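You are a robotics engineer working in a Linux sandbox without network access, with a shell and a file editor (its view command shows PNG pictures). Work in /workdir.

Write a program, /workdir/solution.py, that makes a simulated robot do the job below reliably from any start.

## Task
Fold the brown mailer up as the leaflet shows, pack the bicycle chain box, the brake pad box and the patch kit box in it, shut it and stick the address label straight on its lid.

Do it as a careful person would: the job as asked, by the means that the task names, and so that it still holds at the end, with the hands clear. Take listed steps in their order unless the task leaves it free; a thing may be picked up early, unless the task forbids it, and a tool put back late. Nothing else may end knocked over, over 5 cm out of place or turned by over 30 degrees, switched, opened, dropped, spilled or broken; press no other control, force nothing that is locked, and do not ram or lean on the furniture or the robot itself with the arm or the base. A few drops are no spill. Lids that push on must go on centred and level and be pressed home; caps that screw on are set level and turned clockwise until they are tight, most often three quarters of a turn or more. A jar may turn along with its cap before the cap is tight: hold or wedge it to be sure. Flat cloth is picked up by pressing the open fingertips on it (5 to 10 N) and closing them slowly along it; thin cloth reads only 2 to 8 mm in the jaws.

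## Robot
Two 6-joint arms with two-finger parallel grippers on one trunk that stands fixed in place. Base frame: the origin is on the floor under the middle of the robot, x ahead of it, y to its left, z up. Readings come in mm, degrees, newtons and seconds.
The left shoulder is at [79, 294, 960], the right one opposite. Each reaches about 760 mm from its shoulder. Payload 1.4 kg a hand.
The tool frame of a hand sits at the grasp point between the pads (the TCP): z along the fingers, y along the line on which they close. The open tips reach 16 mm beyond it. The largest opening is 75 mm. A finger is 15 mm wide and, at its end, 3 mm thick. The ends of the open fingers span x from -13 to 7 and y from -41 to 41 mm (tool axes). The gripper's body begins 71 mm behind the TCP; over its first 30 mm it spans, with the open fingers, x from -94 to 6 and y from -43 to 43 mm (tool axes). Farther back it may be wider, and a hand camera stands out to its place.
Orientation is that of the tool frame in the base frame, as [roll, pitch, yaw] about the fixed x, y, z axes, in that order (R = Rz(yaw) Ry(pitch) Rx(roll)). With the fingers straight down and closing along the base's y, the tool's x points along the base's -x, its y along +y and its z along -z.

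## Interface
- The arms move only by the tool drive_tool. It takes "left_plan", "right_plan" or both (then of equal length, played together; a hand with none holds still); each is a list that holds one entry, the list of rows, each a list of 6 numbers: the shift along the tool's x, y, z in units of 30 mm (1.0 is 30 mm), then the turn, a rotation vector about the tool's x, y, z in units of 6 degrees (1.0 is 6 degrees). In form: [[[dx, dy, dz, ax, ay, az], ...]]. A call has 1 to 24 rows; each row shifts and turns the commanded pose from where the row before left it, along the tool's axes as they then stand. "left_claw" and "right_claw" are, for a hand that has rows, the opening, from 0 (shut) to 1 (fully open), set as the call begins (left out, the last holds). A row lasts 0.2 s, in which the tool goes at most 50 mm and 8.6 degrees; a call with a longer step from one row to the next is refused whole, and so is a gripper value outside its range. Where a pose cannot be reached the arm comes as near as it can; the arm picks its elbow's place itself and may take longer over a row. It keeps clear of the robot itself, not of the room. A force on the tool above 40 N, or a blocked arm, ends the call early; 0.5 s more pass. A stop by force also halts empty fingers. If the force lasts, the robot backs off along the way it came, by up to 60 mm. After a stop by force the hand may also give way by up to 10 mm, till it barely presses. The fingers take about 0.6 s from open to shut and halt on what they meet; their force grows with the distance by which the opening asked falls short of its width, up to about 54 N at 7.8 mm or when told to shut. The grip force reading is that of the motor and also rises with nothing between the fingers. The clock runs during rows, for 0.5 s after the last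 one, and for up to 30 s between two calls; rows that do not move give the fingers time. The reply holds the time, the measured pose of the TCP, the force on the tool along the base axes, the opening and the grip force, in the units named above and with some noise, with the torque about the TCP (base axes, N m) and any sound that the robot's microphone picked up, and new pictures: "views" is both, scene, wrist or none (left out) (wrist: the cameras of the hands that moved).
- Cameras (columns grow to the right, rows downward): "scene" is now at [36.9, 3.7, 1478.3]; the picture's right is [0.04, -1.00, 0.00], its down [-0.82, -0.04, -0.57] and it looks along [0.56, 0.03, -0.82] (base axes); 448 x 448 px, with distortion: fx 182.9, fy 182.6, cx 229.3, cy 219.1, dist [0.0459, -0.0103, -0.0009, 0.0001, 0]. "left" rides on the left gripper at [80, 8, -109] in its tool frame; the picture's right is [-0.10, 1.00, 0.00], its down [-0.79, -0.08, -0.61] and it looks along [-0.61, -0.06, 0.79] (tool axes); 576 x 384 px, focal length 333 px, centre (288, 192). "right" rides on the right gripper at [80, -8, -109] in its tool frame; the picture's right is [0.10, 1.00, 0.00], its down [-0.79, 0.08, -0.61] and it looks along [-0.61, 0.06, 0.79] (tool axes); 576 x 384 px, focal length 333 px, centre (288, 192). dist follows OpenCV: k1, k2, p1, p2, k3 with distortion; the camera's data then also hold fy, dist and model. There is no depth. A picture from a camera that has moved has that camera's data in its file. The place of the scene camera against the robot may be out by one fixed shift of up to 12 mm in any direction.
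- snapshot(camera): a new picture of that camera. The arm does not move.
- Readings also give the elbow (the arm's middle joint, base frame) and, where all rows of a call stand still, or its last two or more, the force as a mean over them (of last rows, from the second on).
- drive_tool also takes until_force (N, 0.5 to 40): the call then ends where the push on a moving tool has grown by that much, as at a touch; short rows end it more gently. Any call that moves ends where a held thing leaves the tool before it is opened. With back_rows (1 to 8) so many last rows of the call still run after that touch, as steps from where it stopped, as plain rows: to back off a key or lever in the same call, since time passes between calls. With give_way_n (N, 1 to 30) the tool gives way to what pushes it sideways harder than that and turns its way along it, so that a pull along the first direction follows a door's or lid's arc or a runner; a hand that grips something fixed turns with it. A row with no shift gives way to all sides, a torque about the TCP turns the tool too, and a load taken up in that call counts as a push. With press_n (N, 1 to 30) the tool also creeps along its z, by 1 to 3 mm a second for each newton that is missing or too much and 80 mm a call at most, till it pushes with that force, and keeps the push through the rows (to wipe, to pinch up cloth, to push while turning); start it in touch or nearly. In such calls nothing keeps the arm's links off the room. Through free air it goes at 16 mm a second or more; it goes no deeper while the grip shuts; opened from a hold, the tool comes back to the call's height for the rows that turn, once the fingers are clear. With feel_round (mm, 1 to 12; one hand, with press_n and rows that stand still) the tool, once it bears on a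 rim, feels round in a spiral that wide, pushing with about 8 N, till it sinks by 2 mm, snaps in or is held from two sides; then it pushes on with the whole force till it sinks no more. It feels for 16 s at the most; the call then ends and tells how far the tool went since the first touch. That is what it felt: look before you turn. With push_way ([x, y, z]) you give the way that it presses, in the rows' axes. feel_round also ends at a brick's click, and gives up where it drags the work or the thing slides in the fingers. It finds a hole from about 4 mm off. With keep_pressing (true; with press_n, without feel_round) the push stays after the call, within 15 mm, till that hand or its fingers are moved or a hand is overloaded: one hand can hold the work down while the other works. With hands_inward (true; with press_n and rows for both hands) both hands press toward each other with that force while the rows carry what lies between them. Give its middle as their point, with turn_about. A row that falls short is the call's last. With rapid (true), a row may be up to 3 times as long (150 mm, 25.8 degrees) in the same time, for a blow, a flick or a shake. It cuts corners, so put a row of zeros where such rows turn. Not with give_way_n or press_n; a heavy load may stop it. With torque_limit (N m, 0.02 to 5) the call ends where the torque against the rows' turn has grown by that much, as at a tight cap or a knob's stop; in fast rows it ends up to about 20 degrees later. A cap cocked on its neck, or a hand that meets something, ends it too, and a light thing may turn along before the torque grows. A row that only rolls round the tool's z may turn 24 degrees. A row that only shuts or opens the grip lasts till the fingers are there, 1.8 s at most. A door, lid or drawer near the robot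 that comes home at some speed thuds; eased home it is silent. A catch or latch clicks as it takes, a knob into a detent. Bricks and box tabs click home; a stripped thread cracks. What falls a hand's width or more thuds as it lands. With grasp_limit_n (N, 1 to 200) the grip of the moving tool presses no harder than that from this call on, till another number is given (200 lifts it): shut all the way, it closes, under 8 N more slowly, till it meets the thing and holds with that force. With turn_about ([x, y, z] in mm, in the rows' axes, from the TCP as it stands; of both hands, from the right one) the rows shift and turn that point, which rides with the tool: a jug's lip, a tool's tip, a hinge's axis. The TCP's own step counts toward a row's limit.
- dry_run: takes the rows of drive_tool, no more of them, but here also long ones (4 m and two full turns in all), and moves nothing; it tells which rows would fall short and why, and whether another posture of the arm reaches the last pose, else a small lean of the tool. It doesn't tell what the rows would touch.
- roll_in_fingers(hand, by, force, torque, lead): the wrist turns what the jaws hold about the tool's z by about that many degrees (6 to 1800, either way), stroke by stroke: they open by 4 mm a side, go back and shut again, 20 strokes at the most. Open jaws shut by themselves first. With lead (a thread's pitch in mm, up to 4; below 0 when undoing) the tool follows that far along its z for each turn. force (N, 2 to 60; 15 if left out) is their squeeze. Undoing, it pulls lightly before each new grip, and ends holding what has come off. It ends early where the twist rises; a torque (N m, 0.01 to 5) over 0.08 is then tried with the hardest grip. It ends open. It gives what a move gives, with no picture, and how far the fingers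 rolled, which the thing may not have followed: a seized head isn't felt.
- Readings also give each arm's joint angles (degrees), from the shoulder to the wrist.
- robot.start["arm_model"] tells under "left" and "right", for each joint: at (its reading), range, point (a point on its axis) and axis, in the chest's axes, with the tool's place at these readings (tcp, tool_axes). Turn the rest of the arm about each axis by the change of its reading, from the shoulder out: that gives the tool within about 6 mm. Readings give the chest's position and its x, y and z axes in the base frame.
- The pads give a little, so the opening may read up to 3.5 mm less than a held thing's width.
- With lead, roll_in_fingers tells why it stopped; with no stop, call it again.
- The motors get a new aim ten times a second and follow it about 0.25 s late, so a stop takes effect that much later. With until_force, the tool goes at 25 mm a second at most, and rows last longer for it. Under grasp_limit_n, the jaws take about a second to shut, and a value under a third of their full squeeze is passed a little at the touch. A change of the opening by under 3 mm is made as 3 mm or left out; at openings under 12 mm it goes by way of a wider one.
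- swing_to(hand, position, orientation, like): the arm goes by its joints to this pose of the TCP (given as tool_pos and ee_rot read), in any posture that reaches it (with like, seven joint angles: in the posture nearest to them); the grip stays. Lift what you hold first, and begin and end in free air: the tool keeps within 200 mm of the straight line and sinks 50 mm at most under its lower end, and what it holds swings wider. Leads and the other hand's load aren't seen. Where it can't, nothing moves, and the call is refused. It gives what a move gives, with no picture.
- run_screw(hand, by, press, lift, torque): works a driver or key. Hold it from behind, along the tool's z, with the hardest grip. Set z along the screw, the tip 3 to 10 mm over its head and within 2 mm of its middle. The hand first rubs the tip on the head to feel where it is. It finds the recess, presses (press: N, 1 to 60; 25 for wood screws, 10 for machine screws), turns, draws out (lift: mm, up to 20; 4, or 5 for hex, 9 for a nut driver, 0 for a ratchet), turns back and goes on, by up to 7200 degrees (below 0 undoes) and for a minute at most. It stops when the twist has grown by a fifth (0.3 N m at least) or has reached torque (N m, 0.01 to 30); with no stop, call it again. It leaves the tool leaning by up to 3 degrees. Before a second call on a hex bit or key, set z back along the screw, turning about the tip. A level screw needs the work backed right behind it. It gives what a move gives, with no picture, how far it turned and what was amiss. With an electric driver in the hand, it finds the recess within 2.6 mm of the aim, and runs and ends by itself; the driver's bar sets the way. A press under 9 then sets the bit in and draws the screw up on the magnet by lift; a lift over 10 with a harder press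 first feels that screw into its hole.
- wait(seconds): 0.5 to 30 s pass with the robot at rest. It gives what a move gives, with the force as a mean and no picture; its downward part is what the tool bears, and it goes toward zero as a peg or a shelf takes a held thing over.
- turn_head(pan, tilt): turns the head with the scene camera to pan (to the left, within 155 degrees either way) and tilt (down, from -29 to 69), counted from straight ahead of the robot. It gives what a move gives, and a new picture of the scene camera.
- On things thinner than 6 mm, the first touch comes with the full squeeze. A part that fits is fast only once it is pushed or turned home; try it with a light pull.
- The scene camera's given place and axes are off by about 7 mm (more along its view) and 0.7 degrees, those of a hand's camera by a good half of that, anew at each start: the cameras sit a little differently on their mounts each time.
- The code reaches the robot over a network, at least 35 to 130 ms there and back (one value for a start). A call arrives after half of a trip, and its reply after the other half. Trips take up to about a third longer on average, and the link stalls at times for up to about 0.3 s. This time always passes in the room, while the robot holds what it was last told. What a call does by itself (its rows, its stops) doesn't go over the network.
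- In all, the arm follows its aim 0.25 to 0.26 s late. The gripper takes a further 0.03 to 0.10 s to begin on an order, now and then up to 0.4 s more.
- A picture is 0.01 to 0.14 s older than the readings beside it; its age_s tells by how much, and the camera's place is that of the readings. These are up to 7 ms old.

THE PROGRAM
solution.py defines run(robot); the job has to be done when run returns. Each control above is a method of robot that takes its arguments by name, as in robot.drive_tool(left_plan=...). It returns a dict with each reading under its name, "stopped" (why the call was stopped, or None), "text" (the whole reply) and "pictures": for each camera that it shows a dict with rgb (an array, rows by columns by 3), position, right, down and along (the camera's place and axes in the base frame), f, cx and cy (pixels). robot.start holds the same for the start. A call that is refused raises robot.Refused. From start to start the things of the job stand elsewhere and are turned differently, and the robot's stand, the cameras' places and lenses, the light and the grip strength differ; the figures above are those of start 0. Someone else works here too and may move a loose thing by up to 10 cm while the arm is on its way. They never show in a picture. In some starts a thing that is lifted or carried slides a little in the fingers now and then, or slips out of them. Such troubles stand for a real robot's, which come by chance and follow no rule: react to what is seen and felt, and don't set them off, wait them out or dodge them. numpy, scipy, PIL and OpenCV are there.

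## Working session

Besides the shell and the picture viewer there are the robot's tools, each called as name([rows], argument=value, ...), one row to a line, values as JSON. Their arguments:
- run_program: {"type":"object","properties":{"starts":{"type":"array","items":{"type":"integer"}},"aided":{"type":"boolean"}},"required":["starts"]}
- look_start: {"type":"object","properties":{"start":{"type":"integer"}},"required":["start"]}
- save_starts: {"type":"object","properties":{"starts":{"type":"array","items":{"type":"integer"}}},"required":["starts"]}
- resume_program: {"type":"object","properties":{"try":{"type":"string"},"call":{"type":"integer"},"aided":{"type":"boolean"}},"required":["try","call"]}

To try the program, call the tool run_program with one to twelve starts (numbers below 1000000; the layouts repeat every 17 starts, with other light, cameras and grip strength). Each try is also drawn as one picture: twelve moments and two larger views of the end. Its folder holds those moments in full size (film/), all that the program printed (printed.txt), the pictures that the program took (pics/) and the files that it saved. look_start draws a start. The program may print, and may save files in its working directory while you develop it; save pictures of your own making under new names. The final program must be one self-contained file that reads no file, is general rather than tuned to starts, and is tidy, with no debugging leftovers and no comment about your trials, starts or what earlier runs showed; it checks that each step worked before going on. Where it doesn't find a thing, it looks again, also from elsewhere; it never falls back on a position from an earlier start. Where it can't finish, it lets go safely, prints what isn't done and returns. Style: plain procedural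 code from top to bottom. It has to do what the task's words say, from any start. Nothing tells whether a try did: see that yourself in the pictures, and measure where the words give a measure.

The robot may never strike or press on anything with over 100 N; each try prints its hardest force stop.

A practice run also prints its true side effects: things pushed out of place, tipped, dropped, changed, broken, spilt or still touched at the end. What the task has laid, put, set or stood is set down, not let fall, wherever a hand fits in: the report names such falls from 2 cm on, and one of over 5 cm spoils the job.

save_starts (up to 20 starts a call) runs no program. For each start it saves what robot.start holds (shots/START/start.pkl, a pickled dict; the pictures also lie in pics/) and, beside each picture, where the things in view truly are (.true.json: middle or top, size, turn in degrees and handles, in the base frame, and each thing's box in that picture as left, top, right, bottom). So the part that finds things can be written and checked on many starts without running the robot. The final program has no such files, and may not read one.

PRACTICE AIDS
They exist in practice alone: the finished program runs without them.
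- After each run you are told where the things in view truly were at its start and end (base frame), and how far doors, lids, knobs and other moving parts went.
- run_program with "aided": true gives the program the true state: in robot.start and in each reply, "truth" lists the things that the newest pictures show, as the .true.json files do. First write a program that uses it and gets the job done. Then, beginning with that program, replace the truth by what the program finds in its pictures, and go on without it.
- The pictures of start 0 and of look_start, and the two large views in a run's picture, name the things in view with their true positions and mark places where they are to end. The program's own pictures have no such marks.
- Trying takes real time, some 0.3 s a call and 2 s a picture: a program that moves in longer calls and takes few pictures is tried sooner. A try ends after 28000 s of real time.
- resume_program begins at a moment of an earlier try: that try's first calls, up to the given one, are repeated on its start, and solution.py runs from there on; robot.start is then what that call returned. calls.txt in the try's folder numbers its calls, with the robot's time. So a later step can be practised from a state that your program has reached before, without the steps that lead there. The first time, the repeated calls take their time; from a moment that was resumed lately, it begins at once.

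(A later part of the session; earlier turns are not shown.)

```bash
cd /workdir; cat dev/base.py dev/core.py
```

```text
import numpy as np, pickle, cv2, math
from scipy.spatial.transform import Rotation as Rot
from scipy.optimize import least_squares
np.set_printoptions(precision=1, suppress=True, linewidth=160)
def cs(a): a = math.radians(a); return math.cos(a), math.sin(a)
def rx(a): c, s = cs(a); return np.array([[1, 0, 0], [0, c, -s], [0, s, c]])
def ry(a): c, s = cs(a); return np.array([[c, 0, s], [0, 1, 0], [-s, 0, c]])
def rz(a): c, s = cs(a); return np.array([[c, -s, 0], [s, c, 0], [0, 0, 1]])
def eul(R): return Rot.from_matrix(R).as_euler('xyz', degrees=True).tolist()
def mat(e): return Rot.from_euler('xyz', e, degrees=True).as_matrix()
DOWN = np.diag([-1., 1, -1])
KP = {'left': np.array([[60,300,919],[80,300,960],[80,300,1224],[20,300,1469],[20,300,1543],[20,300,1543.]]),
      'right': np.array([[60,-300,919],[80,-300,960],[80,-300,1224],[20,-300,1469],[20,-300,1543],[20,-300,1543.]])}
KA = {'left': np.array([[0,0,-1],[0,1,0],[0,1,0],[0,1,0],[-1,0,0],[0,1,0.]]),
      'right': np.array([[0,0,1],[0,1,0],[0,1,0],[0,1,0],[1,0,0],[0,1,0.]])}
KT = {'left': (np.array([64,133.7,1543.]), np.array([[1,0,0],[0,0,-1],[0,1,0.]])),
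      'right': (np.array([64,-133.7,1543.]), np.array([[1,0,0],[0,0,1],[0,-1,0.]]))}
QLO = np.array([-148,-88,2,-88,2,-118.]); QHI = np.array([173,118,175,88,178,118.])
def rod(a, t):
    K = np.array([[0,-a[2],a[1]],[a[2],0,-a[0]],[-a[1],a[0],0]])
    return np.eye(3)+np.sin(t)*K+(1-np.cos(t))*K@K
def fk(h, q, full=False):
    R = np.eye(3); t = np.zeros(3); P=[]; A=[]
    for i in range(6):
        p = R@KP[h][i]+t; a = R@KA[h][i]; P.append(p); A.append(a)
        M = rod(a, np.radians(q[i])); R = M@R; t = M@(t-p)+p
    if full: return R@KT[h][0]+t, R@KT[h][1], np.array(P), np.array(A)
    return R@KT[h][0]+t, R@KT[h][1]
def ik(h, p, R):
    """Closed form, elbow up.  Returns joint angles (deg) or None."""
    s = 1 if h == 'left' else -1
    w = np.asarray(p, float) - 166.3*R[:, 2] - 44*R[:, 0]
    d = w - np.array([60, 300*s, 960]); az = np.arctan2(d[1], d[0]); r = np.hypot(d[0], d[1]) - 20
    Z = rod([0, 0, 1.], -az); z = Z@R[:, 2]
    q6 = np.arccos(np.clip(-s*z[1], -1, 1)); ph = np.arctan2(z[0], z[2]) % (2*np.pi)
    if ph > 1.6*np.pi: ph -= 2*np.pi
    r -= 74*np.sin(ph); hz = d[2] - 74*np.cos(ph)
    l1 = 264; l2 = np.hypot(60, 245); D = np.hypot(r, hz); c = (D*D-l1*l1-l2*l2)/(2*l1*l2)
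    if abs(c) > 1: return None
    e = np.arccos(c); q2 = np.arctan2(r, hz) - np.arctan2(l2*np.sin(e), l1+l2*np.cos(e)); q4 = e + np.arctan2(60, 245)
    q = np.degrees([-s*az, q2, q4, ph-q2-q4, q6, 0])
    R0 = rz(math.degrees(az))@ry(math.degrees(ph))@rx(-s*q[4])@KT[h][1]; M = R0.T@R
    q[5] = np.degrees(np.arctan2(M[1, 0], M[0, 0]))*(-s)
    return q
def margin(h, p, R):
    q = ik(h, p, R)
    return -99 if q is None else float(np.min(np.minimum(q-QLO, QHI-q)))
def q6(r, h): return np.delete(np.array(r[h+'_joint angles'], float), 2)
TABLE = 750.; CARD = 3.
HANDS = ('left', 'right')
SIDE = {'left': 1, 'right': -1}
S = {}
def unit(v): v = np.asarray(v, float); return v/np.linalg.norm(v)
def rv(R): return Rot.from_matrix(R).as_rotvec()
def ex(w): return Rot.from_rotvec(w).as_matrix()
def P(*a): print(*a, file=S['out'], flush=True)
def begin(robot):
    S.update(robot=robot, read=robot.start, cal={h: np.zeros(15) for h in HANDS}, views=[], tips={h: [] for h in HANDS}, out=open('out.txt', 'w'))
    S['cmd'] = {h: read_pose(h) for h in HANDS}
def read_pose(h): return np.array(S['read'][h+'_tool_pos'], float), mat(S['read'][h+'_ee_rot'])
def shifted(h, p, R, off):
    q = ik(h, p, R)
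    if q is None: q = q6(S['read'], h); p0, R0 = fk(h, q); p1, R1 = fk(h, q+off); return p+p1-p0, R1@R0.T@R
    return fk(h, q+off)
def pose(h):
    q = q6(S['read'], h); p0, R0 = fk(h, q); p1, R1 = fk(h, q+S['cal'][h][:6]); p, R = read_pose(h)
    return p+p1-p0+S['cal'][h][12:], R1@R0.T@R
def to_cmd(h, p, R): return shifted(h, p-S['cal'][h][12:], R, -S['cal'][h][:6])
def aim(h): p, R = shifted(h, *S['cmd'][h], S['cal'][h][:6]); return p+S['cal'][h][12:], R
def camera(h, p, R, cal):
    return R@MOUNT[h][1]@ex(np.radians(cal[9:12])), p+R@(MOUNT[h][0]+cal[6:9])
def note(r):
    if 'time' in r: S['read'] = r
    return r
def swing(h, p, R):
    pc, Rc = to_cmd(h, np.array(p, float), R)
    r = note(S['robot'].swing_to(hand=h, position=pc.tolist(), orientation=eul(Rc)))
    S['cmd'][h] = read_pose(h) if r['stopped'] else (pc, Rc)
    if r['stopped']: P('STOP', r['stopped'])
    return r
def between(a, b, t): return a[0]+(b[0]-a[0])*t, a[1]@ex(rv(a[1].T@b[1])*t)
def drive(cmds, claw=None, **kw):
    """cmds: hand -> list of commanded poses, one a row"""
    n = max(len(c) for c in cmds.values()); last = {k: kw.pop(k) for k in ('views',) if k in kw}
    for i in range(0, n, 24):
        args = dict(kw); ends = {}
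        for h, c in cmds.items():
            c = (c+[c[-1]]*n)[i:min(n, i+24)]; rows = []; p, R = S['cmd'][h]
            for p1, R1 in c:
                rows.append(np.r_[R.T@(p1-p)/30, np.degrees(rv(R.T@R1))/6].tolist()); p, R = p1, R1
            args[h+'_plan'] = [rows]; ends[h] = (p, R)
            if claw and h in claw and i == 0: args[h+'_claw'] = float(np.clip(claw[h]/75, 0, 1))
        if i+24 >= n: args.update(last)
        r = note(S['robot'].drive_tool(**args)); S['cmd'].update(ends); sound(r)
        if 'short' in r['text']: P('SHORT', [l[-60:] for l in r['text'].split('\n') if 'short' in l])
        if r['stopped']:
            P('STOP', r['stopped'][:70])
            for h in cmds: S['cmd'][h] = read_pose(h)
            break
    return r
def go(paths, step=25., turn=7., claw=None, rest=0, **kw):
    """paths: hand -> list of true poses; hands pass their waypoints together"""
    n = max(len(w) for w in paths.values()); out = {h: [] for h in paths}; cur = {h: aim(h) for h in paths}
    for i in range(n):
        nxt = {h: (np.array(w[min(i, len(w)-1)][0], float), w[min(i, len(w)-1)][1]) for h, w in paths.items()}
        k = int(np.ceil(max(max(np.linalg.norm(nxt[h][0]-cur[h][0])/step, np.degrees(np.linalg.norm(rv(cur[h][1].T@nxt[h][1])))/turn, 1e-6) for h in paths)))
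        for h in paths: out[h] += [to_cmd(h, *between(cur[h], nxt[h], (j+1)/k)) for j in range(k)]
        cur = nxt
    for h in paths: out[h] += [out[h][-1]]*rest
    return drive(out, claw, **kw)
def grip(claw, rows=2, **kw): return drive({h: [S['cmd'][h]]*rows for h in claw}, claw, **kw)
def settle(goals, tol=0.8, tries=3):
    for _ in range(tries):
        todo = {}
        for h, (p, R) in goals.items():
            pm, Rm = pose(h); pa, Ra = aim(h)
            if np.linalg.norm(p-pm) > tol: todo[h] = [(pa+(p-pm), R@Rm.T@Ra)]
        if not todo: break
        go(todo)
def photo(h): 
    r = S['robot'].snapshot(camera=h); S['truth'] = r.get('truth')
    S.setdefault('known', {}).update({''.join(w[0] for w in t['name'].split()[2:]): t['now'] for t in S['truth'] or [] if 'now' in t and t['name'].startswith('brown')})
    return r['pictures'][h]
def box_frame(b=None):
    b = S['box'] if b is None else b
    return rz(b[2]), np.array([b[0], b[1], TABLE+CARD])
def W(x, y, z=0.):
    Rm, tm = box_frame(); return Rm@np.array([x, y, z-CARD], float)+tm
def survey(h, pic=None):
    pic = photo(h) if pic is None else pic; t = find_tips(pic, h, S['read'][h+'_width'])
    if t is not None: S['tips'][h].append((S['read'][h+'_width'], t, pic))
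    R, c = camera(h, *pose(h), S['cal'][h]); Rm, tm = box_frame(); f = fit_flat(pic, R, c, Rm, tm)
    if f is None or len(f[2]) < 60: P('no fit'); return False
    q = q6(S['read'], h); p0, R0 = fk(h, q); p, Rr = read_pose(h)
    T = np.eye(6); T[3:, 3:] = Rm.T
    cov = T@f[7]@T.T+np.diag([np.radians(.15)**2]*3+[.6**2]*3)
    S['views'].append(dict(h=h, q=q, dp=p-p0, dR=R0.T@Rr, R=Rm.T@f[0], c=Rm.T@(f[1]-tm), white=np.linalg.inv(np.linalg.cholesky(cov)), lay=S['lay']))
    P('view', h, len(f[2]), np.round(np.median(abs(f[2])), 2), t is not None)
    return True
def calibrate():
    lays = sorted({v['lay'] for v in S['views']}); S['lays'][S['lay']] = S['box']
    sig = np.array([.5, .5, .5, 2.5, 2.5, 2.5, 3, 3, 3, .35, .35, .35, 5, 5, 4])
    def res(x):
        cal = {'left': x[:15], 'right': x[15:30]}; out = [x[:30]/np.tile(sig, 2)]
        for v in S['views']:
            h = v['h']; i = 30+3*lays.index(v['lay']); Rm, tm = box_frame(x[i:i+3])
            p, R = fk(h, v['q']+cal[h][:6]); Rc, c = camera(h, p+v['dp']+cal[h][12:], R@v['dR'], cal[h])
            out.append(v['white']@np.r_[rv(v['R'].T@Rm.T@Rc), Rm.T@(c-tm)-v['c']])
        for h in HANDS:
            Rc, c = camera(h, np.zeros(3), np.eye(3), cal[h])
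            for w, t, pic in S['tips'][h]: out.append((project(pic, Rc, c, tip_points(w))-t).ravel()/.6)
        return np.concatenate(out)
    s = least_squares(res, np.concatenate([S['cal']['left'], S['cal']['right']]+[S['lays'][k] for k in lays]), loss='soft_l1', f_scale=2)
    S['cal'] = {'left': s.x[:15], 'right': s.x[15:30]}
    for i, k in enumerate(lays): S['lays'][k] = s.x[30+3*i:33+3*i]
    S['box'] = S['lays'][S['lay']]
    P('cal', s.x[:15], s.x[15:30], S['box'], 'rms', np.round(np.sqrt(np.mean(s.fun**2)), 2))
def hand_R(z, y):
    z = unit(z); y = unit(np.array(y, float)-z*(np.array(y, float)@z)); return np.array([np.cross(y, z), y, z]).T
def view_pose(h, target, yaw, pitch, roll, dist):
    s = SIDE[h]; R = rz(-s*yaw)@ry(-pitch)@rx(s*roll)@DOWN
    return np.array(target)-R@unit([-0.42, 0, 0.9])*dist-R@MOUNT[h][0], R
PARK = {'left': (np.array([230., 300, 960]), rz(-30)@DOWN), 'right': (np.array([230., -300, 960]), rz(30)@DOWN)}
def survey_all():
    for h in HANDS:
        for k, (yaw, pitch, roll, dist) in enumerate([(0, 5, 0, 350), (75, 5, 0, 330), (10, 15, -30, 330), (45, 25, 15, 320)]):
            for extra in (0, 5, 10, 15, 20, 25):
                p, R = view_pose(h, W(0, 15), yaw, pitch+extra, roll, dist)
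                if margin(h, p, R) > 5: break
            p[2] = max(p[2], 860)
            swing(h, p, R); grip({h: 75 if k in (0, 3) else 0}, 3); survey(h)
        calibrate(); swing(h, *PARK[h])
def truth(names=None, cam='scene'):
    r = S['robot'].snapshot(camera=cam); T = r.get('truth') or []
    return ' '.join('%s=%s' % (''.join(w[0] for w in t['name'].split()[2:]), round(t['now'])) if 'now' in t else 'BOX%s %s t%s' % (t['centre'], t['yaw'], t['tilt']) for t in T if t['name'].startswith('brown mailer') and 'centre' in t)
def restore(robot, path):
    begin(robot); S.update(pickle.load(open(path, 'rb'))); S['read'] = robot.start
def keep(name):
    pickle.dump({k: v for k, v in S.items() if k not in ('robot', 'out')}, open(name+'.pkl', 'wb')); P('KEEP', name, S.get('base', 0)+len(S['robot'].log)-1)
def M(p): Rm, tm = box_frame(); return Rm.T@(np.array(p)-tm)+[0, 0, CARD]
def BR(): return rz(S['box'][2])
def TIP(w=0, s=0): return np.array([0., s*(w/2+1.7), 16.])
def place(pt, R, tip=TIP()): return W(*pt)-R@tip, R
def where(h, tip=TIP()): p, R = pose(h); return M(p+R@tip)
def HR(h, yaw=0, pitch=0, roll=0):
    """yaw 0: body toward the lid, jaws across; yaw>0 body turns to the far side; pitch>0 fingers lean to the body's side; roll>0 fingers lean to the far side"""
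    s = SIDE[h]; return BR()@rz(90-s*yaw)@ry(-pitch)@rx(-s*roll)@DOWN
def put(h, pt, R, tip=TIP()): return place((-SIDE[h]*pt[0], pt[1], pt[2]), R, tip)
def got(h, tip=TIP()): return where(h, tip)*[-SIDE[h], 1, 1]
def other(h): return 'right' if h == 'left' else 'left'
def capsules(h, p, R):
    q = ik(h, p, R)
    if q is None: return None
    _, _, J, _ = fk(h, q, True); T = lambda *v: p+R@np.array(v, float)
    return [(J[1], J[2], 45), (J[2], J[3], 42), (J[3], J[4], 42), (J[4], T(-44, 0, -110), 36), (T(-78, 26, -86), T(-8, 26, -86), 20), (T(-78, -26, -86), T(-8, -26, -86), 20),
            (T(0, 0, 5), T(-25, 0, -60), 10), (T(-20, 0, -112), T(80, 0, -112), 16)]
def beads(caps):
    t = np.linspace(0, 1, 9)[:, None]
    return np.vstack([a+(b-a)*t for a, b, r in caps]), np.repeat([r for a, b, r in caps], 9)
def gap(A, B):
    a, ra = beads(capsules('left', *A)); b, rb = beads(capsules('right', *B))
    return (np.linalg.norm(a[:, None]-b, axis=2)-ra[:, None]-rb).min()
STIFF = np.array([80, 80, 80, 10.5, 10.5, 10.5]); STICK = np.array([.2, .3, .2, .3, .3, .3])
def pushing(h, pR, F, tip=TIP()):
    """the aim that makes the tip, resting at this pose, push with F"""
    p, R = pR; q = ik(h, p, R); _, _, J, A = fk(h, q, True)
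    dq = np.degrees(np.einsum('ij,ij->i', A, np.cross((p+R@tip-J)/1000, F))/STIFF)
    return fk(h, q+dq+STICK*np.tanh(dq/.2))
def angles(T, only=None):
    d = {''.join(w[0] for w in t['name'].split()[2:]): round(t['now']) for t in T or [] if t['name'].startswith('brown mailer') and 'now' in t}
    b = [t for t in T or [] if t['name'] == 'brown mailer']
    return ' '.join('%s=%d' % (k, v) for k, v in sorted(d.items()) if (abs(v) > 3 if only is None else k in only))+(' B%s %d t%d' % (np.array(b[0]['centre']).astype(int), b[0]['yaw'], b[0]['tilt']) if b else '')
def seen(h, tip):
    pic = photo(h); p, R = pose(h); Rc, c = camera(h, p, R, S['cal'][h]); f = fit_flat(pic, Rc, c, *box_frame())
    if f is None: return None
    Rt = f[0]@(R.T@Rc).T; return M(f[1]-Rt@(R.T@(c-p))+Rt@tip)*[-SIDE[h], 1, 1]
def hold(h, pt, o, force=20., up=50):
    R = HR(h, *o); hp = put(h, pt, R)
    go({h: [put(h, (pt[0], pt[1], pt[2]+up), R)]}, claw={h: 0})
    go({h: [put(h, (pt[0], pt[1], pt[2]+8), R), hp, pushing(h, hp, [0, 0, -force])]}, step=8, rest=1); S['held', h] = (pt, R)
def unhold(h, up=50):
    pt, R = S['held', h]; go({h: [put(h, pt, R), put(h, (pt[0], pt[1], pt[2]+up), R)]}, step=12)
def retruth(cam):
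    photo(cam); b = [t for t in S['truth'] if t['name'] == 'brown mailer']
    if b: S['box'] = np.array([b[0]['centre'][0], b[0]['centre'][1], b[0]['yaw']])+S['gauge']
    P('box', S['box'], angles(S['truth']))
def MIR(h): return np.diag([-SIDE[h], 1., 1])
def hand(h, z, x):
    """orientation from the fingers' direction and the camera's side, in the hand's mirrored mailer frame"""
    z = unit(BR()@MIR(h)@np.array(z, float)); x = BR()@MIR(h)@np.array(x, float); x = unit(x-z*(x@z))
    return np.array([x, np.cross(z, x), z]).T
def vec(h, v): return BR()@MIR(h)@np.array(v, float)
def finger(h, R, w, side): return TIP(w, np.sign(R[:, 1]@vec(h, side)))
def force(h): return MIR(h)@BR().T@-np.array(S['read'][h+'_wrist_force'])
def C(a): return math.cos(math.radians(a))
def Sn(a): return math.sin(math.radians(a))
def again(robot, run, call):
    begin(robot); S.update(pickle.loads(pickle.load(open('/workdir/runs/%s/states.pkl' % run, 'rb'))[call])); S['base'] = call
    if 'time' in robot.start: S['read'] = robot.start
def mark(name): P('MARK', name, S.get('base', 0)+len(S['robot'].log)-1)
def true(key):
    return S['known'][key]
def lag(h):
    """how far the joints trail their command, degrees"""
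    return ik(h, *S['cmd'][h])-ik(h, *read_pose(h))
def led(h, pR, d):
    q = ik(h, *pR)
    if q is None: raise RuntimeError('out of reach %s %s' % (h, M(pR[0])))
    return fk(h, q+d)
def track(h, poses, gain=1., most=(4, 6, 5, 16, 14, 8), limit=16., **kw):
    """follows the poses one by one, leading the command by the lag that the load causes"""
    for pR in poses:
        k = gain*min(1, limit/(np.linalg.norm(S['read'][h+'_wrist_force'])+1e-9))
        r = go({h: [led(h, pR, np.clip(lag(h)*k, -np.array(most), most))]}, **kw)
        if r['stopped']: break
    return r
def relax(h):
    """takes the command back to where the hand is, so that it does not jump when it lets go"""
    go({h: [pose(h)]}, step=10, rest=1)
def setup(robot):
    begin(robot); m = [t for t in robot.start['truth'] if t['name'] == 'brown mailer'][0]; b = np.array([m['centre'][0], m['centre'][1], m['yaw']])
    S['box'] = b.copy(); S['lay'] = 0; S['lays'] = {}
    for h in HANDS: swing(h, *PARK[h])
    survey_all(); S['gauge'] = S['box']-b; mark('cal')
def tbox(cam):
    photo(cam); b = [t for t in S['truth'] if t['name'] == 'brown mailer'][0]; return np.array([b['centre'][0], b['centre'][1], b['yaw']])
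def leaning(h, yaw, out=0., near=0.):
    """fingers down with the hand's camera toward the robot (yaw 0) or outward (yaw 90), then the hand leans outward and toward the robot"""
    T = ex(np.radians([near, out, 0])); return hand(h, T@[0, 0, -1.], T@[Sn(yaw), -C(yaw), 0])
def full(name):
    T = {}
    for c in ('scene', 'left', 'right'): photo(c); T.update({t['name']: t for t in S['truth']})
    P('FULL', name, angles(list(T.values())))
```

```bash
cd /workdir; cat dev/mailer.py dev/skills.py dev/steps.py dev/log.py
```

```text
def mirror(poly): return [(-x, y) for x, y in poly[::-1]]
def both(poly): return poly+mirror(poly)
PANELS = {'base': (None, None, None, both([(88.4, -49.2), (88.4, 49.2)])),
          'fw': ('base', (0, -49.2), (-1, 0), both([(0.1, -93.8), (5, -95.2), (8.7, -99), (10, -104), (85, -104), (85, -49.2)])),
          'bw': ('base', (0, 49.2), (1, 0), both([(85, 49.2), (85, 104)])),
          'l': ('bw', (0, 104), (1, 0), both([(80, 104), (77, 107), (77, 199)])),
          'tf': ('l', (0, 199), (1, 0), both([(72.8, 199), (72.8, 226), (70.3, 236), (63.3, 244.3), (50, 248.2)]))}
for k, s in (('r', 1), ('l', -1)):
    for name, parent, x, poly in [('fe', 'fw', 85, [(85, -102), (104.4, -101.2), (130, -86), (130, -56.2), (127.5, -52.7), (85, -52.7)]),
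                                  ('be', 'bw', 85, [(85, 52.7), (127.5, 52.7), (130, 56.2), (130, 86), (104.4, 101.2), (85, 102)]),
                                  ('lw', 'l', 77, [(77, 107), (80.3, 107), (90.9, 110.1), (102.2, 117.5), (113.8, 132.1), (123.3, 147.6), (123.3, 176.5), (77, 192)]),
                                  ('ow', 'base', 88.4, [(88.4, -50.7), (143.6, -50.7), (143.6, 50.7), (88.4, 50.7)]),
                                  ('wt', k+'ow', 143.6, [(143.6, -46.7), (150.3, -46.5), (150.3, 46.5), (143.6, 46.7)]),
                                  ('iw', k+'wt', 150.3, [(150.3, -46.5), (203.8, -44), (203.8, 44), (150.3, 46.5)])]:
        PANELS[k+name] = (parent, (s*x, 0), (0, -s), poly if s > 0 else mirror(poly))
def frames(ang):
    """panel -> (R, t) that take flat coordinates (z from the card's middle) to the mailer's frame"""
    F = {'base': (np.eye(3), np.array([0, 0, 1.5]))}
    for name, (parent, pt, axis, poly) in PANELS.items():
        if parent:
            R = rod([axis[0], axis[1], 0], np.radians(ang.get(name, 0))); c = np.array([pt[0], pt[1], 0.]); Rp, tp = F[parent]
            F[name] = (Rp@R, Rp@(c-R@c)+tp)
    return F
U_, Y_, Z_ = np.eye(3)
def st(h, n, t=TIP(), pic=True):
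    if pic: photo(h)
    P(n, got(h, t), force(h), angles(S['truth']) if pic else '')
def press(h, pt, R, f, tip=TIP(), up=45):
    go({h: [put(h, np.add(pt, [0, 0, up]), R, tip)]})
    hp = put(h, pt, R, tip)
    go({h: [put(h, np.add(pt, [0, 0, 8]), R, tip), hp, pushing(h, hp, [0, 0, -f], tip)]}, step=8, rest=1); S['held', h] = (pt, R, tip)
def lift(h, up=50):
    pt, R, tip = S['held', h]; go({h: [put(h, pt, R, tip), put(h, np.add(pt, [0, 0, up]), R, tip)]}, step=12)
def drag(h, goal, f=8.):
    start = S['box'].copy(); pt = (0, 0, 3)
    ori = lambda: hand(h, -Z_, (.5, -1, 0))
    swing(h, *put(h, (0, 0, 50), ori())); grip({h: 75}); press(h, pt, ori(), f)
    n = int(max(np.linalg.norm(goal[:2]-start[:2])/15, abs(goal[2]-start[2])/4))+1; lead = np.zeros(3)
    for s in list(np.linspace(0, 1, n+1)[1:])+[1, 1]:
        S['box'] = start+(goal-start)*s; p, R = put(h, pt, ori())
        go({h: [pushing(h, (p+lead, R), [0, 0, -f])]})
        e = p-pose(h)[0]; lead[:2] += .8*e[:2]
    st(h, 'dragged'); S['held', h] = (pt, ori(), TIP()); lift(h)
def wall_hand(h, d, lam): return hand(h, -(C(lam)*d+Sn(lam)*U_), C(lam)*U_-Sn(lam)*d)
def front_dir(a): return np.array([0, -C(a), Sn(a)])
def back_dir(a): return np.array([0, C(a), Sn(a)])
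FRONT = np.array([0, -49.2, 1.5]); BACK = np.array([0, 49.2, 1.5])
def catch(h, at, out, pivot, length, top, back, n=8., side=0., R=None):
    """lifts a flat edge by friction; out: away from the crease"""
    at = np.array(at, float); out = np.array(out, float)
    if R is None: R = hand(h, -out*Sn(6.5)-Z_*C(6.5), np.cross(Z_, out) if out[1] else -Y_); t = finger(h, R, 50, out)
    else: t = finger(h, R, 50, out)+[5, 0, 0]
    way = lambda a: out*C(a)+Z_*Sn(a)
    arc = lambda a, r: put(h, pivot+way(a)*r, R, t)
    push = lambda a, r, n, up: pushing(h, arc(a, r), vec(h, -n*way(a)+up*way(a+90)+side*n*np.cross(Z_, out)), t)
    def radius(): g = got(h, t)-pivot; return np.hypot(g@out, g[2])
    swing(h, *put(h, pivot+out*(length+9)+Z_*50, R, t))
    go({h: [put(h, pivot+out*(length+9)+Z_*30, R, t)]}, claw={h: 50})
    go({h: [put(h, pivot+out*(length+9)+Z_*6, R, t), push(0, length+9, 0, -2)]}, step=8, rest=1)
    go({h: [push(0, length+2, 1, -2), push(0, length+2, .6*n, -2)]}, step=6, rest=1)
    go({h: [push(0, radius(), n, -2)]}, step=6, rest=1)
    for a in np.arange(top % 8, top+1, 8.): go({h: [push(a, radius(), n, 1.5 if a > 8 else .7)]}, step=5)
    st(h, 'top', t); S['robot'].wait(seconds=2)
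    r = radius()
    go({h: [push(top+(back-top)*s, r, n*(1-s), 1.5*(1-s)) for s in (.25, .5, .75, 1)]+[arc(back, r+22)]}, step=6); st(h, 'out', t)
WALLS = {'fw': (FRONT, front_dir), 'bw': (BACK, back_dir)}
def wall_angle(h, key):
    n = MIR(h)@BR().T@pose(h)[1][:, 1]; return math.degrees(math.atan2(n[1]*(1 if key == 'fw' else -1), n[2])) % 180
def on_wall(h, key, u, r, lam, a):
    piv, way = WALLS[key]; e = np.interp(a, [120, 160], [0, -25]); out = C(e)*U_+Sn(e)*way(a+90); d = way(a)
    return put(h, piv+85*U_+(u-85)*out+r*d, hand(h, -(C(lam)*d+Sn(lam)*out), C(lam)*out-Sn(lam)*d))
def turn_wall(h, key, u, r, lam, a0, a1, goal=None, f=4., then=None):
    at_ = lambda a, f: pushing(h, on_wall(h, key, u, r, lam, a), [0, 0, -f])
    start = S['box'].copy(); goal = start if goal is None else np.array(goal, float); path = []
    for s in np.linspace(0, 1, 11): S['box'] = start+(goal-start)*min(1, 1.6*s); path.append(at_(a0+(a1-a0)*s, f*s*s))
    go({h: path}, turn=5, rest=1); a = a1
    for _ in range(3):
        e = a1-wall_angle(h, key)
        if abs(e) < 1.5: break
        a += e; go({h: [at_(a, f)]}, rest=1)
    st(h, 'top cmd %.0f hand %.1f' % (a, wall_angle(h, key))); S['robot'].wait(seconds=3); rest = .585*a1
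    if a1 > 100: full('top')
    then = goal if then is None else np.array(then, float); path = []
    for s in np.linspace(0, 1, 8): S['box'] = goal+(then-goal)*np.clip(2*s-1, 0, 1); path.append(at_(a+(rest+2-a)*min(1, 1.3*s), 0))
    go({h: path}, rest=1); relax(h); st(h, 'back hand %.1f' % wall_angle(h, key))
    grip({h: 30}, 3); p, R = aim(h); go({h: [(p-70*R[:, 2], R)]}); st(h, 'free')
EDGE = np.array([5, 0, 16.])
def park(h): swing(h, *PARK[h])
def look(h): retruth(h)
def shove(h, poses, tip=TIP(), tol=1.2, tries=5, **kw):
    """pushes through the poses and goes on until the last one is reached"""
    track(h, poses, **kw)
    for _ in range(tries):
        p, R = pose(h)
        if np.linalg.norm(p+R@tip-poses[-1][0]-poses[-1][1]@tip) < tol: break
        track(h, poses[-1:], rest=1, **kw)
def ease(h, poses, **kw):
    """goes back through the poses while the lead fades"""
    d = lag(h); n = len(poses); go({h: [led(h, pR, d*(1-(i+1)/n)) for i, pR in enumerate(poses)]}, **kw)
def upright(h, p):
    r = np.r_[p[:2]-[60, 300*SIDE[h]], 0]; lean = np.clip((np.linalg.norm(r)-430)/4.5, 0, 35)
    return ex(np.radians(lean)*unit(np.cross(r, Z_)))@DOWN
def slide(goal, pts, f=8., lean=None):
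    start = S['box'].copy(); goal = np.array(goal, float)
    def spot(h, s): Rm, tm = box_frame(start+(goal-start)*s*1.15); return Rm@[*pts[h], 0]+tm
    S['box'] = (start+goal)/2; R = {h: leaning(h, *lean) if lean else upright(h, spot(h, .5)) for h in HANDS}; at_ = lambda h, p: (p-R[h]@TIP(), R[h])
    for h in HANDS: swing(h, *at_(h, spot(h, 0)+75*Z_))
    grip({h: 0 for h in HANDS})
    go({h: [at_(h, spot(h, 0)+8*Z_), at_(h, spot(h, 0)), pushing(h, at_(h, spot(h, 0)), -f*Z_)] for h in HANDS}, step=10, rest=1)
    way = {h: spot(h, 1)-spot(h, 0) for h in HANDS}; n = int(max(np.linalg.norm(w) for w in way.values())/10)+2
    def drag_(h, s, k): v = spot(h, s+.02)-spot(h, s-.02); return pushing(h, at_(h, spot(h, s)), k*.55*f*unit(v+1e-6)*min(1, np.linalg.norm(way[h])/10)-f*Z_)
    go({h: [drag_(h, s, 1) for s in np.linspace(0, 1, n)]+[drag_(h, 1, 1), drag_(h, 1, 0), at_(h, spot(h, 1)), at_(h, spot(h, 1)+75*Z_)] for h in HANDS}, step=10)
    S['box'] = goal
def tip_up():
    R = hand('left', (-Sn(52)*C(15), -Sn(52)*Sn(15), -C(52)), U_)
    swing('left', *put('left', (28, 96, 60), R, EDGE)); grip({'left': 0}); press('left', (28, 96, 3), R, 22, EDGE)
    catch('right', (62, -104), -Y_, np.array([62, 49.2, 0]), 153, 46, 24, 7.5, -.2)
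def stand(b):
    h = 'right'; u, r, lam = 55, 28, 35
    def carry(a, d=None):
        d = front_dir(np.interp(a, [20, 55, 90, 112], [45, 66, 92, 112]) if d is None else d)
        return put(h, BACK+u*U_+98.4*front_dir(a)+r*d, wall_hand(h, d, lam))
    R = wall_hand(h, front_dir(48), lam); p = put(h, BACK+u*U_+(98.4+r)*front_dir(b), R)[0]
    go({h: [(p-70*R[:, 2], R)]}, claw={h: 40}); go({h: [(p-30*R[:, 2], R), (p, R)]}, step=12); settle({h: (p, R)}); grip({h: 0}, 5)
    track(h, [carry(a) for a in (22, 34, 46, 58, 70, 80, 90, 98, 105, 105)]); st(h, 'up'); S['robot'].wait(seconds=3)
    ease(h, [carry(a) for a in (95, 80, 66)], step=12); st(h, 'back')
    pt, R, tip = S['held', 'left']; lift('left', 20); go({'left': [put('left', (110, 96, 80), R, tip)]}); park('left')
    go({h: [carry(a, 70) for a in (50, 35, 20, 10, 5)]}, step=12); S['box'] = np.array([385, 35, -67.])
    go({h: [carry(5, 70), carry(0, 70)]}, step=8, turn=3, rest=1); st(h, 'down')
    turn_wall(h, 'fw', u, r, lam, 70, 85); look(h); park(h)
def back_wall(b):
    h = 'left'; a = max(b, 52); u, r, lam = 97, 42, 57
    p, R = on_wall(h, 'bw', u, r, lam, a); p = p+vec(h, 80*(back_dir(b)-back_dir(a)))*[1, 1, .3]
    swing(h, p-50*R[:, 2], R); grip({h: 40}); settle({h: (p-50*R[:, 2], R)}); st(h, 'pre'); track(h, [(p-25*R[:, 2], R), (p, R)]); st(h, 'in'); grip({h: 0}, 5); st(h, 'shut'); mark('backpinch')
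    back_over(a)
def hold_flap(h, f=22):
    R = HR(h, -30, 0, 38); swing(h, *put(h, (135, 12, 90), R)); grip({h: 0}); press(h, (114, 12, 3), R, f, up=25)
def leave_flap(h):
    pt, R, tip = S['held', h]; lift(h, 15); go({h: [put(h, (150, 12, 90), R)]}); park(h)
def front_wall(b, top=151):
    h = 'right'; hold_flap('left', 29); R = wall_hand(h, front_dir(45), 25); u = -45
    at_ = lambda a, r=46: put(h, FRONT+u*U_+r*front_dir(a)-4.5*front_dir(a+90), R)
    a0 = min(b-18, 70); p = at_(a0)[0]
    swing(h, p-50*R[:, 2], R); grip({h: 0}); go({h: [(p, R)]}, step=12)
    shove(h, [at_(a) for a in np.linspace(a0, top, 9)[1:]]); st(h, 'top'); S['robot'].wait(seconds=3)
    ease(h, [at_(a) for a in np.linspace(top, 85, 6)[1:]], step=10); p = at_(70)[0]; go({h: [(p, R), (p-50*R[:, 2], R)]}); st(h, 'free')
    leave_flap('left'); look(h); park(h)
EAR_HAND = {'bw': [(0, 0, 55, 0), (60, 0, 55, 0), (100, -20, 50, 15), (135, -32, 48, 30)],
            'fw': [(0, -45, 42, 26), (70, -30, 48, 22), (145, -30, 50, 20)]}
def nose(R, d):
    """the part of the shut fingertip that is foremost along d"""
    v = R.T@d; return np.array([7*np.tanh(3*v[0]), 3*np.tanh(3*v[1]), 16.])
def ear_lean(key, th): T = np.array(EAR_HAND[key]); return [np.interp(th, T[:, 0], T[:, i]) for i in (1, 2, 3)]
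def ear_pose(h, key, a, th, s=35, r=15):
    piv, way = WALLS[key]; n = way(a+90); m = Sn(th)*U_-C(th)*n; R = leaning(h, *ear_lean(key, th))
    return put(h, piv+85*U_+r*way(a)+s*(C(th)*U_+Sn(th)*n)+1.5*m, R, nose(R, vec(h, -m)))
def ear(h, key, a, top=146):
    at_ = lambda th: ear_pose(h, key, a, th)
    p, R = at_(-36); swing(h, p-55*R[:, 2], R); grip({h: 0}); go({h: [(p, R)]}, step=12)
    go({h: [at_(th) for th in np.linspace(-12, top-15, 9)]}, step=5); shove(h, [at_(top)], tol=2); st(h, 'top'); S['robot'].wait(seconds=2)
    ease(h, [at_(th) for th in np.linspace(top, 75, 4)[1:]], step=10); p, R = at_(60); go({h: [(p, R), (p-55*R[:, 2], R)]}); st(h, 'free')
def back_over(a, top=152):
    turn_wall('left', 'bw', 97, 42, 57, a, top, (408, 70, -66), 7, (416, 92, -96)); look('left'); park('left')
def side_hand(h, out, near=37): return hand(h, (-Sn(out)*C(near), Sn(near), -C(out)*C(near)), (-Sn(out)*Sn(near), -C(near), -C(out)*Sn(near)))
def side_catch(h, n=6., y=-18):
    R = side_hand(h, 6.5, 32); t = finger(h, R, 50, U_)+[5, 0, 0]; pivot = np.array([147, y, 0.]); way = lambda a: U_*C(a)+Z_*Sn(a)
    arc = lambda a, r: put(h, pivot+way(a)*r, R, t)
    push = lambda a, r, F: pushing(h, arc(a, r), vec(h, F), t)
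    def polar(): g = got(h, t)-pivot; return math.degrees(math.atan2(g[2], g[0])), np.hypot(g[0], g[2])
    swing(h, *put(h, pivot+U_*67+Z_*45, R, t)); grip({h: 50})
    go({h: [put(h, pivot+U_*67+Z_*6, R, t), push(0, 67, -2*Z_)]}, step=8, rest=1)
    go({h: [push(0, 59, -U_-2*Z_), push(0, 59, -.6*n*U_-2*Z_)]}, step=6, rest=1)
    go({h: [push(0, polar()[1], -n*U_-2*Z_)]}, step=6, rest=1)
    for _ in range(10):
        a, r = polar(); P('   %.0f %.0f' % (a, r), force(h))
        if a > 46: break
        go({h: [push(max(a, 0)+(9 if a < 5 else 13), r, -n*way(a+3)+(.7+a/22)*way(a+90))]}, step=5)
    st(h, 'top', t); S['robot'].wait(seconds=1.5)
    go({h: [push(a-8, r, -.7*n*way(a-8)), push(a-16, r, -.4*n*way(a-16)), arc(a-22, r), arc(a-26, r+20), put(h, (235, y, 60), R, t)]}, step=7); st(h, 'out', t)
def ray(a): return np.array([C(a), 0, Sn(a)])
def wedge(t1, psi, s, r=38.):
    """where the outer and the inner fingertip touch the double wall"""
    A = np.array([88.4, 0, 1.5])
    return A+r*ray(t1)+3.2*ray(t1-90), A+55.2*ray(t1)+6.7*ray(t1+psi/2)+s*ray(t1+psi)+3.2*ray(t1+psi-90)
def side_bend(h):
    R = side_hand(h, 42, 30); low = lambda u, z, w: put(h, (u, -8, z), R, finger(h, R, w, U_))
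    def at_(t1, psi, f): return pushing(h, put(h, wedge(t1, psi, 37)[1]-3.2*ray(t1+psi-90)-8*Y_, side_hand(h, 90-t1-psi, 30+t1/9)), vec(h, -f*ray(t1)))
    go({h: [low(222, 45, 36)]}, claw={h: 36}); go({h: [low(216, 7, 36), low(195, 7, 36)]}, step=10, rest=1)
    go({h: [low(189, 16, 36), low(180, 26, 36)]}, step=6); go({h: [low(178, 29, 14)]}, claw={h: 14}, rest=1); go({h: [at_(5, 43, 0)]}, claw={h: 0}, rest=4); st(h, 'pinch %.1f' % S['read'][h+'_width'])
    go({h: [at_(*x) for x in ((15, 48, 3), (26, 58, 5), (37, 72, 6), (46, 88, 6))]}, turn=6, rest=1); st(h, 'bent'); S['robot'].wait(seconds=2)
    go({h: [at_(37, 66, 2), at_(28, 46, 0)]}, rest=1); relax(h); grip({h: 25}, 3); p, R = aim(h); go({h: [(p-50*R[:, 2], R)]}); st(h, 'free')
def roll_pose(h, t1, psi, s):
    O, I = wedge(t1, psi, s); O[2] = min(O[2], I[2]); d = I-O
    out = math.degrees(math.atan2(d[2], -d[0])); w = np.linalg.norm(d)-3.4; R = side_hand(h, out)
    return put(h, O, R, finger(h, R, w, U_)), w
def side_up(h):
    arc = lambda r, a: put(h, np.array([88.4, 0, 1.5])+r*ray(a), side_hand(h, 48))
    def at_(t1, psi, out, w=0, s=27): R = side_hand(h, out); return put(h, wedge(t1, psi, s)[1], R, finger(h, R, w, -U_))
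    swing(h, *arc(125, 28)); grip({h: 0}); go({h: [arc(85, 8), arc(62, 9)]}, step=12)
    go({h: [arc(*x) for x in ((56, 16), (54, 30), (52, 45), (49, 60))]}, step=7); st(h, 'raise')
    shove(h, [arc(47, 70), arc(45, 80)], tol=2, tries=2, limit=8); st(h, 'raised')
    go({h: [arc(60, 82), at_(82, 55, 42, s=12), at_(82, 58, 34)]}, step=7); st(h, 'over')
    for w in (17, 34, 50): go({h: [at_(82, 60, 34, w)]}, claw={h: w}, rest=1)
    go({h: [at_(82, 62, 52, 50)]}); st(h, 'open')
ROLL = ((84, 66, 28), (86, 80, 29), (87, 95, 31), (88, 108, 33), (88, 120, 34), (88, 135, 37), (89, 150, 40), (90, 162, 42), (90, 171, 44), (90, 178, 45))
def roll_in(h, prop=None):
    for t1, psi, s in ROLL:
        pR, w = roll_pose(h, t1, psi, s); r = track(h, [pR], claw={h: w}, rest=1, limit=9)
        if r['stopped']: track(h, [pR], claw={h: w}, rest=1, limit=9)
        st(h, 'roll %d' % psi, finger(h, pR[1], S['read'][h+'_width'], U_))
        if psi == 120 and true(h[0]+'iw')+true(h[0]+'wt') < 90: raise RuntimeError('no wedge')
        if psi == 120 and prop: mark('wedge'); prop(); mark('propped')
    grip({h: 6}, 5); st(h, 'squeeze %.1f' % S['read'][h+'_width']); full('squeezed'); mark('squeezed')
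    relax(h); grip({h: 35}, 3); p, R = aim(h); go({h: [(p-70*R[:, 2], R)]}); st(h, 'free')
def sound(r):
    for l in r['text'].split('\n'):
        if 'sound' in l.lower() or 'click' in l or 'hear' in l: P('SOUND', l[:100])
WORK = np.array([418., 88, -90])
def square_up(goal=WORK):
    d = S['box']-goal
    if np.hypot(*d[:2]) > 12 or abs(d[2]) > 4:
        slide(goal, {'left': (-125, 0), 'right': (125, 0)}, lean=(90, 15, 0)); park('left'); park('right'); look('scene')
def hold_ears(h, th, f=18.):
    R = leaning(h, 90, 15, 1); u = 85+27*C(th); at_ = lambda u, z, f: pushing(h, put(h, (u, 0, z), R), [0, 0, -f])
    pt, R0, tip = S['held', h]; lift(h, 15); go({h: [put(h, (150, 5, 95), R0)]})
    swing(h, *put(h, (u+25, -8, 105), R)); go({h: [at_(u, 70, 0)]}, claw={h: 66}, rest=1); settle({h: at_(u, 66, 0)})
    go({h: [at_(u, 55, 0), at_(u-2, 54, f)]}, step=7, rest=1); st(h, 'on')
    for w, z, du in ((58, 53, 5), (50, 51, 8), (44, 50, 10)): go({h: [at_(u-du, z, f)]}, claw={h: w}, rest=1)
    st(h, 'drawn %.1f' % S['read'][h+'_width']); S['held', h] = ((u, 0, 50), R, TIP())
def light(v):
    if isinstance(v, dict): return {k: light(x) for k, x in v.items() if k not in ('rgb', 'robot', 'out', 'text')}
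    if isinstance(v, (list, tuple)): return type(v)(light(x) for x in v)
    return v
class Log:
    """Development only: records every call and its reply."""
    def __init__(s, robot):
        s.r = robot; s.log = [('start', {}, robot.start)]; s.start = robot.start; s.Refused = robot.Refused; s.states = {}
    def state(s): s.states[S.get('base', 0)+len(s.log)-1] = pickle.dumps(light(S))
    def __getattr__(s, n):
        f = getattr(s.r, n)
        def g(**k):
            s.state(); r = f(**k); s.log.append((n, k, r)); return r
        return g
    def save(s):
        s.state(); pickle.dump(s.log, open('log.pkl', 'wb')); pickle.dump(s.states, open('states.pkl', 'wb'))
def run(robot):
    L = Log(robot)
    try: main(L)
    except Exception:
        import traceback; P(traceback.format_exc()[-900:])
    finally: L.save()
```

resume_program(try="045_start12", call=233, aided=true)

```text
start 12: the program ran to its end; ended at 369 s after 41 calls; force stops 0; side effects: spares mailer right side is still touched; spares mailer left side is still touched; picture: runs/048_start12/film.png
truly, at the start (base frame, mm): brown mailer middle [404.0, 88.0, 751.0], turned -74.0 degrees; bicycle chain box middle [394.0, 456.0, 760.0], turned -21.0 degrees; brown mailer inside top [408.0, 89.0, 753.0], turned -74.0 degrees; brake pad box middle [646.0, 288.0, 759.0], turned -110.0 degrees; patch kit box middle [405.0, -228.0, 760.0], turned 27.0 degrees; address label middle [615.0, -127.0, 826.0], turned -114.0 degrees; brown mailer left wall top middle [363.0, 229.0, 751.0], turned to -0.0 degrees (shut 90.0, open 0.0); brown mailer left inner wall middle [355.0, 258.0, 751.0], turned to -0.0 degrees (shut 90.0, open 0.0); brown mailer left outer wall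 middle [372.0, 199.0, 751.0], turned to -0.0 degrees (shut 90.0, open 0.0); brown mailer left front ear middle [302.0, 169.0, 751.0], turned to -0.0 degrees (shut 90.0, open 0.0); brown mailer right front ear middle [361.0, -35.0, 751.0], turned to -0.0 degrees (shut 90.0, open 0.0); brown mailer left back ear middle [447.0, 211.0, 751.0], turned to 0.0 degrees (shut 90.0, open 0.0); brown mailer front wall middle [331.0, 67.0, 751.0], turned to 0.0 degrees (shut 90.0, open 0.0); brown mailer right outer wall middle [436.0, -24.0, 751.0], turned to -0.0 degrees (shut 90.0, open 0.0); brown mailer right wall top middle [445.0, -53.0, 751.0], turned to -0.0 degrees (shut 90.0, open 0.0); brown mailer right inner wall middle [453.0, -82.0, 751.0], turned to -0.0 degrees (shut 90.0, open 0.0)
truly, at the end (base frame, mm): brown mailer middle [408.0, 85.0, 761.0], turned -93.0 degrees; bicycle chain box middle [394.0, 456.0, 760.0], turned -21.0 degrees; brown mailer inside top [412.0, 85.0, 762.0], turned -93.0 degrees; brake pad box middle [646.0, 288.0, 759.0], turned -110.0 degrees; patch kit box middle [405.0, -228.0, 760.0], turned 27.0 degrees; address label middle [615.0, -127.0, 825.0], turned -114.0 degrees; brown mailer left outer wall middle [413.0, 201.0, 751.0], turned to 6.1 degrees (shut 90.0, open 0.0); brown mailer right outer wall middle [404.0, 4.0, 797.0], turned to 97.5 degrees (shut 90.0, open 0.0); brown mailer left wall top middle [415.0, 232.0, 751.0], turned to 0.3 degrees (shut 90.0, open 0.0); brown mailer right wall top middle [405.0, 13.0, 826.0], turned to 39.6 degrees (shut 90.0, open 0.0); brown mailer left back ear middle [449.0, 174.0, 783.0], turned to 81.5 degrees (shut 90.0, open 0.0); brown mailer right back ear middle [445.0, 13.0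, 799.0], turned to 121.1 degrees (shut 90.0, open 0.0); brown mailer left front ear middle [378.0, 178.0, 781.0], turned to 81.1 degrees (shut 90.0, open 0.0); brown mailer left inner wall middle [416.0, 262.0, 752.0], turned to -0.0 degrees (shut 90.0, open 0.0); brown mailer right front ear middle [364.0, 22.0, 796.0], turned to 140.6 degrees (shut 90.0, open 0.0); brown mailer right inner wall middle [406.0, 40.0, 839.0], turned to 11.8 degrees (shut 90.0, open 0.0)
truly, parts that move: brown mailer left wall top turns from 90 (shut) to 0 (open) degrees: -0 at the start, -0 to 0.3 on the way, 0.3 at the end; brown mailer left inner wall turns from 90 (shut) to 0 (open) degrees: -0 at the start, -0 to -0 on the way, -0 at the end; brown mailer left outer wall turns from 90 (shut) to 0 (open) degrees: -0 at the start, -0 to 13.3 on the way, 6.1 at the end; brown mailer left front ear turns from 90 (shut) to 0 (open) degrees: -0 at the start, -0 to 81.3 on the way, 81.1 at the end; brown mailer right front ear turns from 90 (shut) to 0 (open) degrees: -0 at the start, -0 to 141 on the way, 140.6 at the end; brown mailer left back ear turns from 90 (shut) to 0 (open) degrees: 0 at the start, 0 to 81.7 on the way, 81.5 at the end; brown mailer front wall turns from 90 (shut) to 0 (open) degrees: 0 at the start, 0 to 0 on the way, 0 at the end; brown mailer right outer wall turns from 90 (shut) to 0 (open) degrees: -0 at the start, -0 to 97.5 on the way, 97.5 at the end
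```

```bash
cd /workdir; cat last.sh build.sh
```

```text
d=$(ls -d /workdir/runs/*/ | tail -1); cat ${d}out.txt | tail -${N:-60}; [ -n "$1" ] && python3 /workdir/dev/sheet.py $d "$@"
cd /workdir; cat dev/base.py dev/vis.py dev/core.py dev/mailer.py dev/skills.py dev/steps.py "$@" dev/log.py > solution.py; python3 -m py_compile solution.py
```

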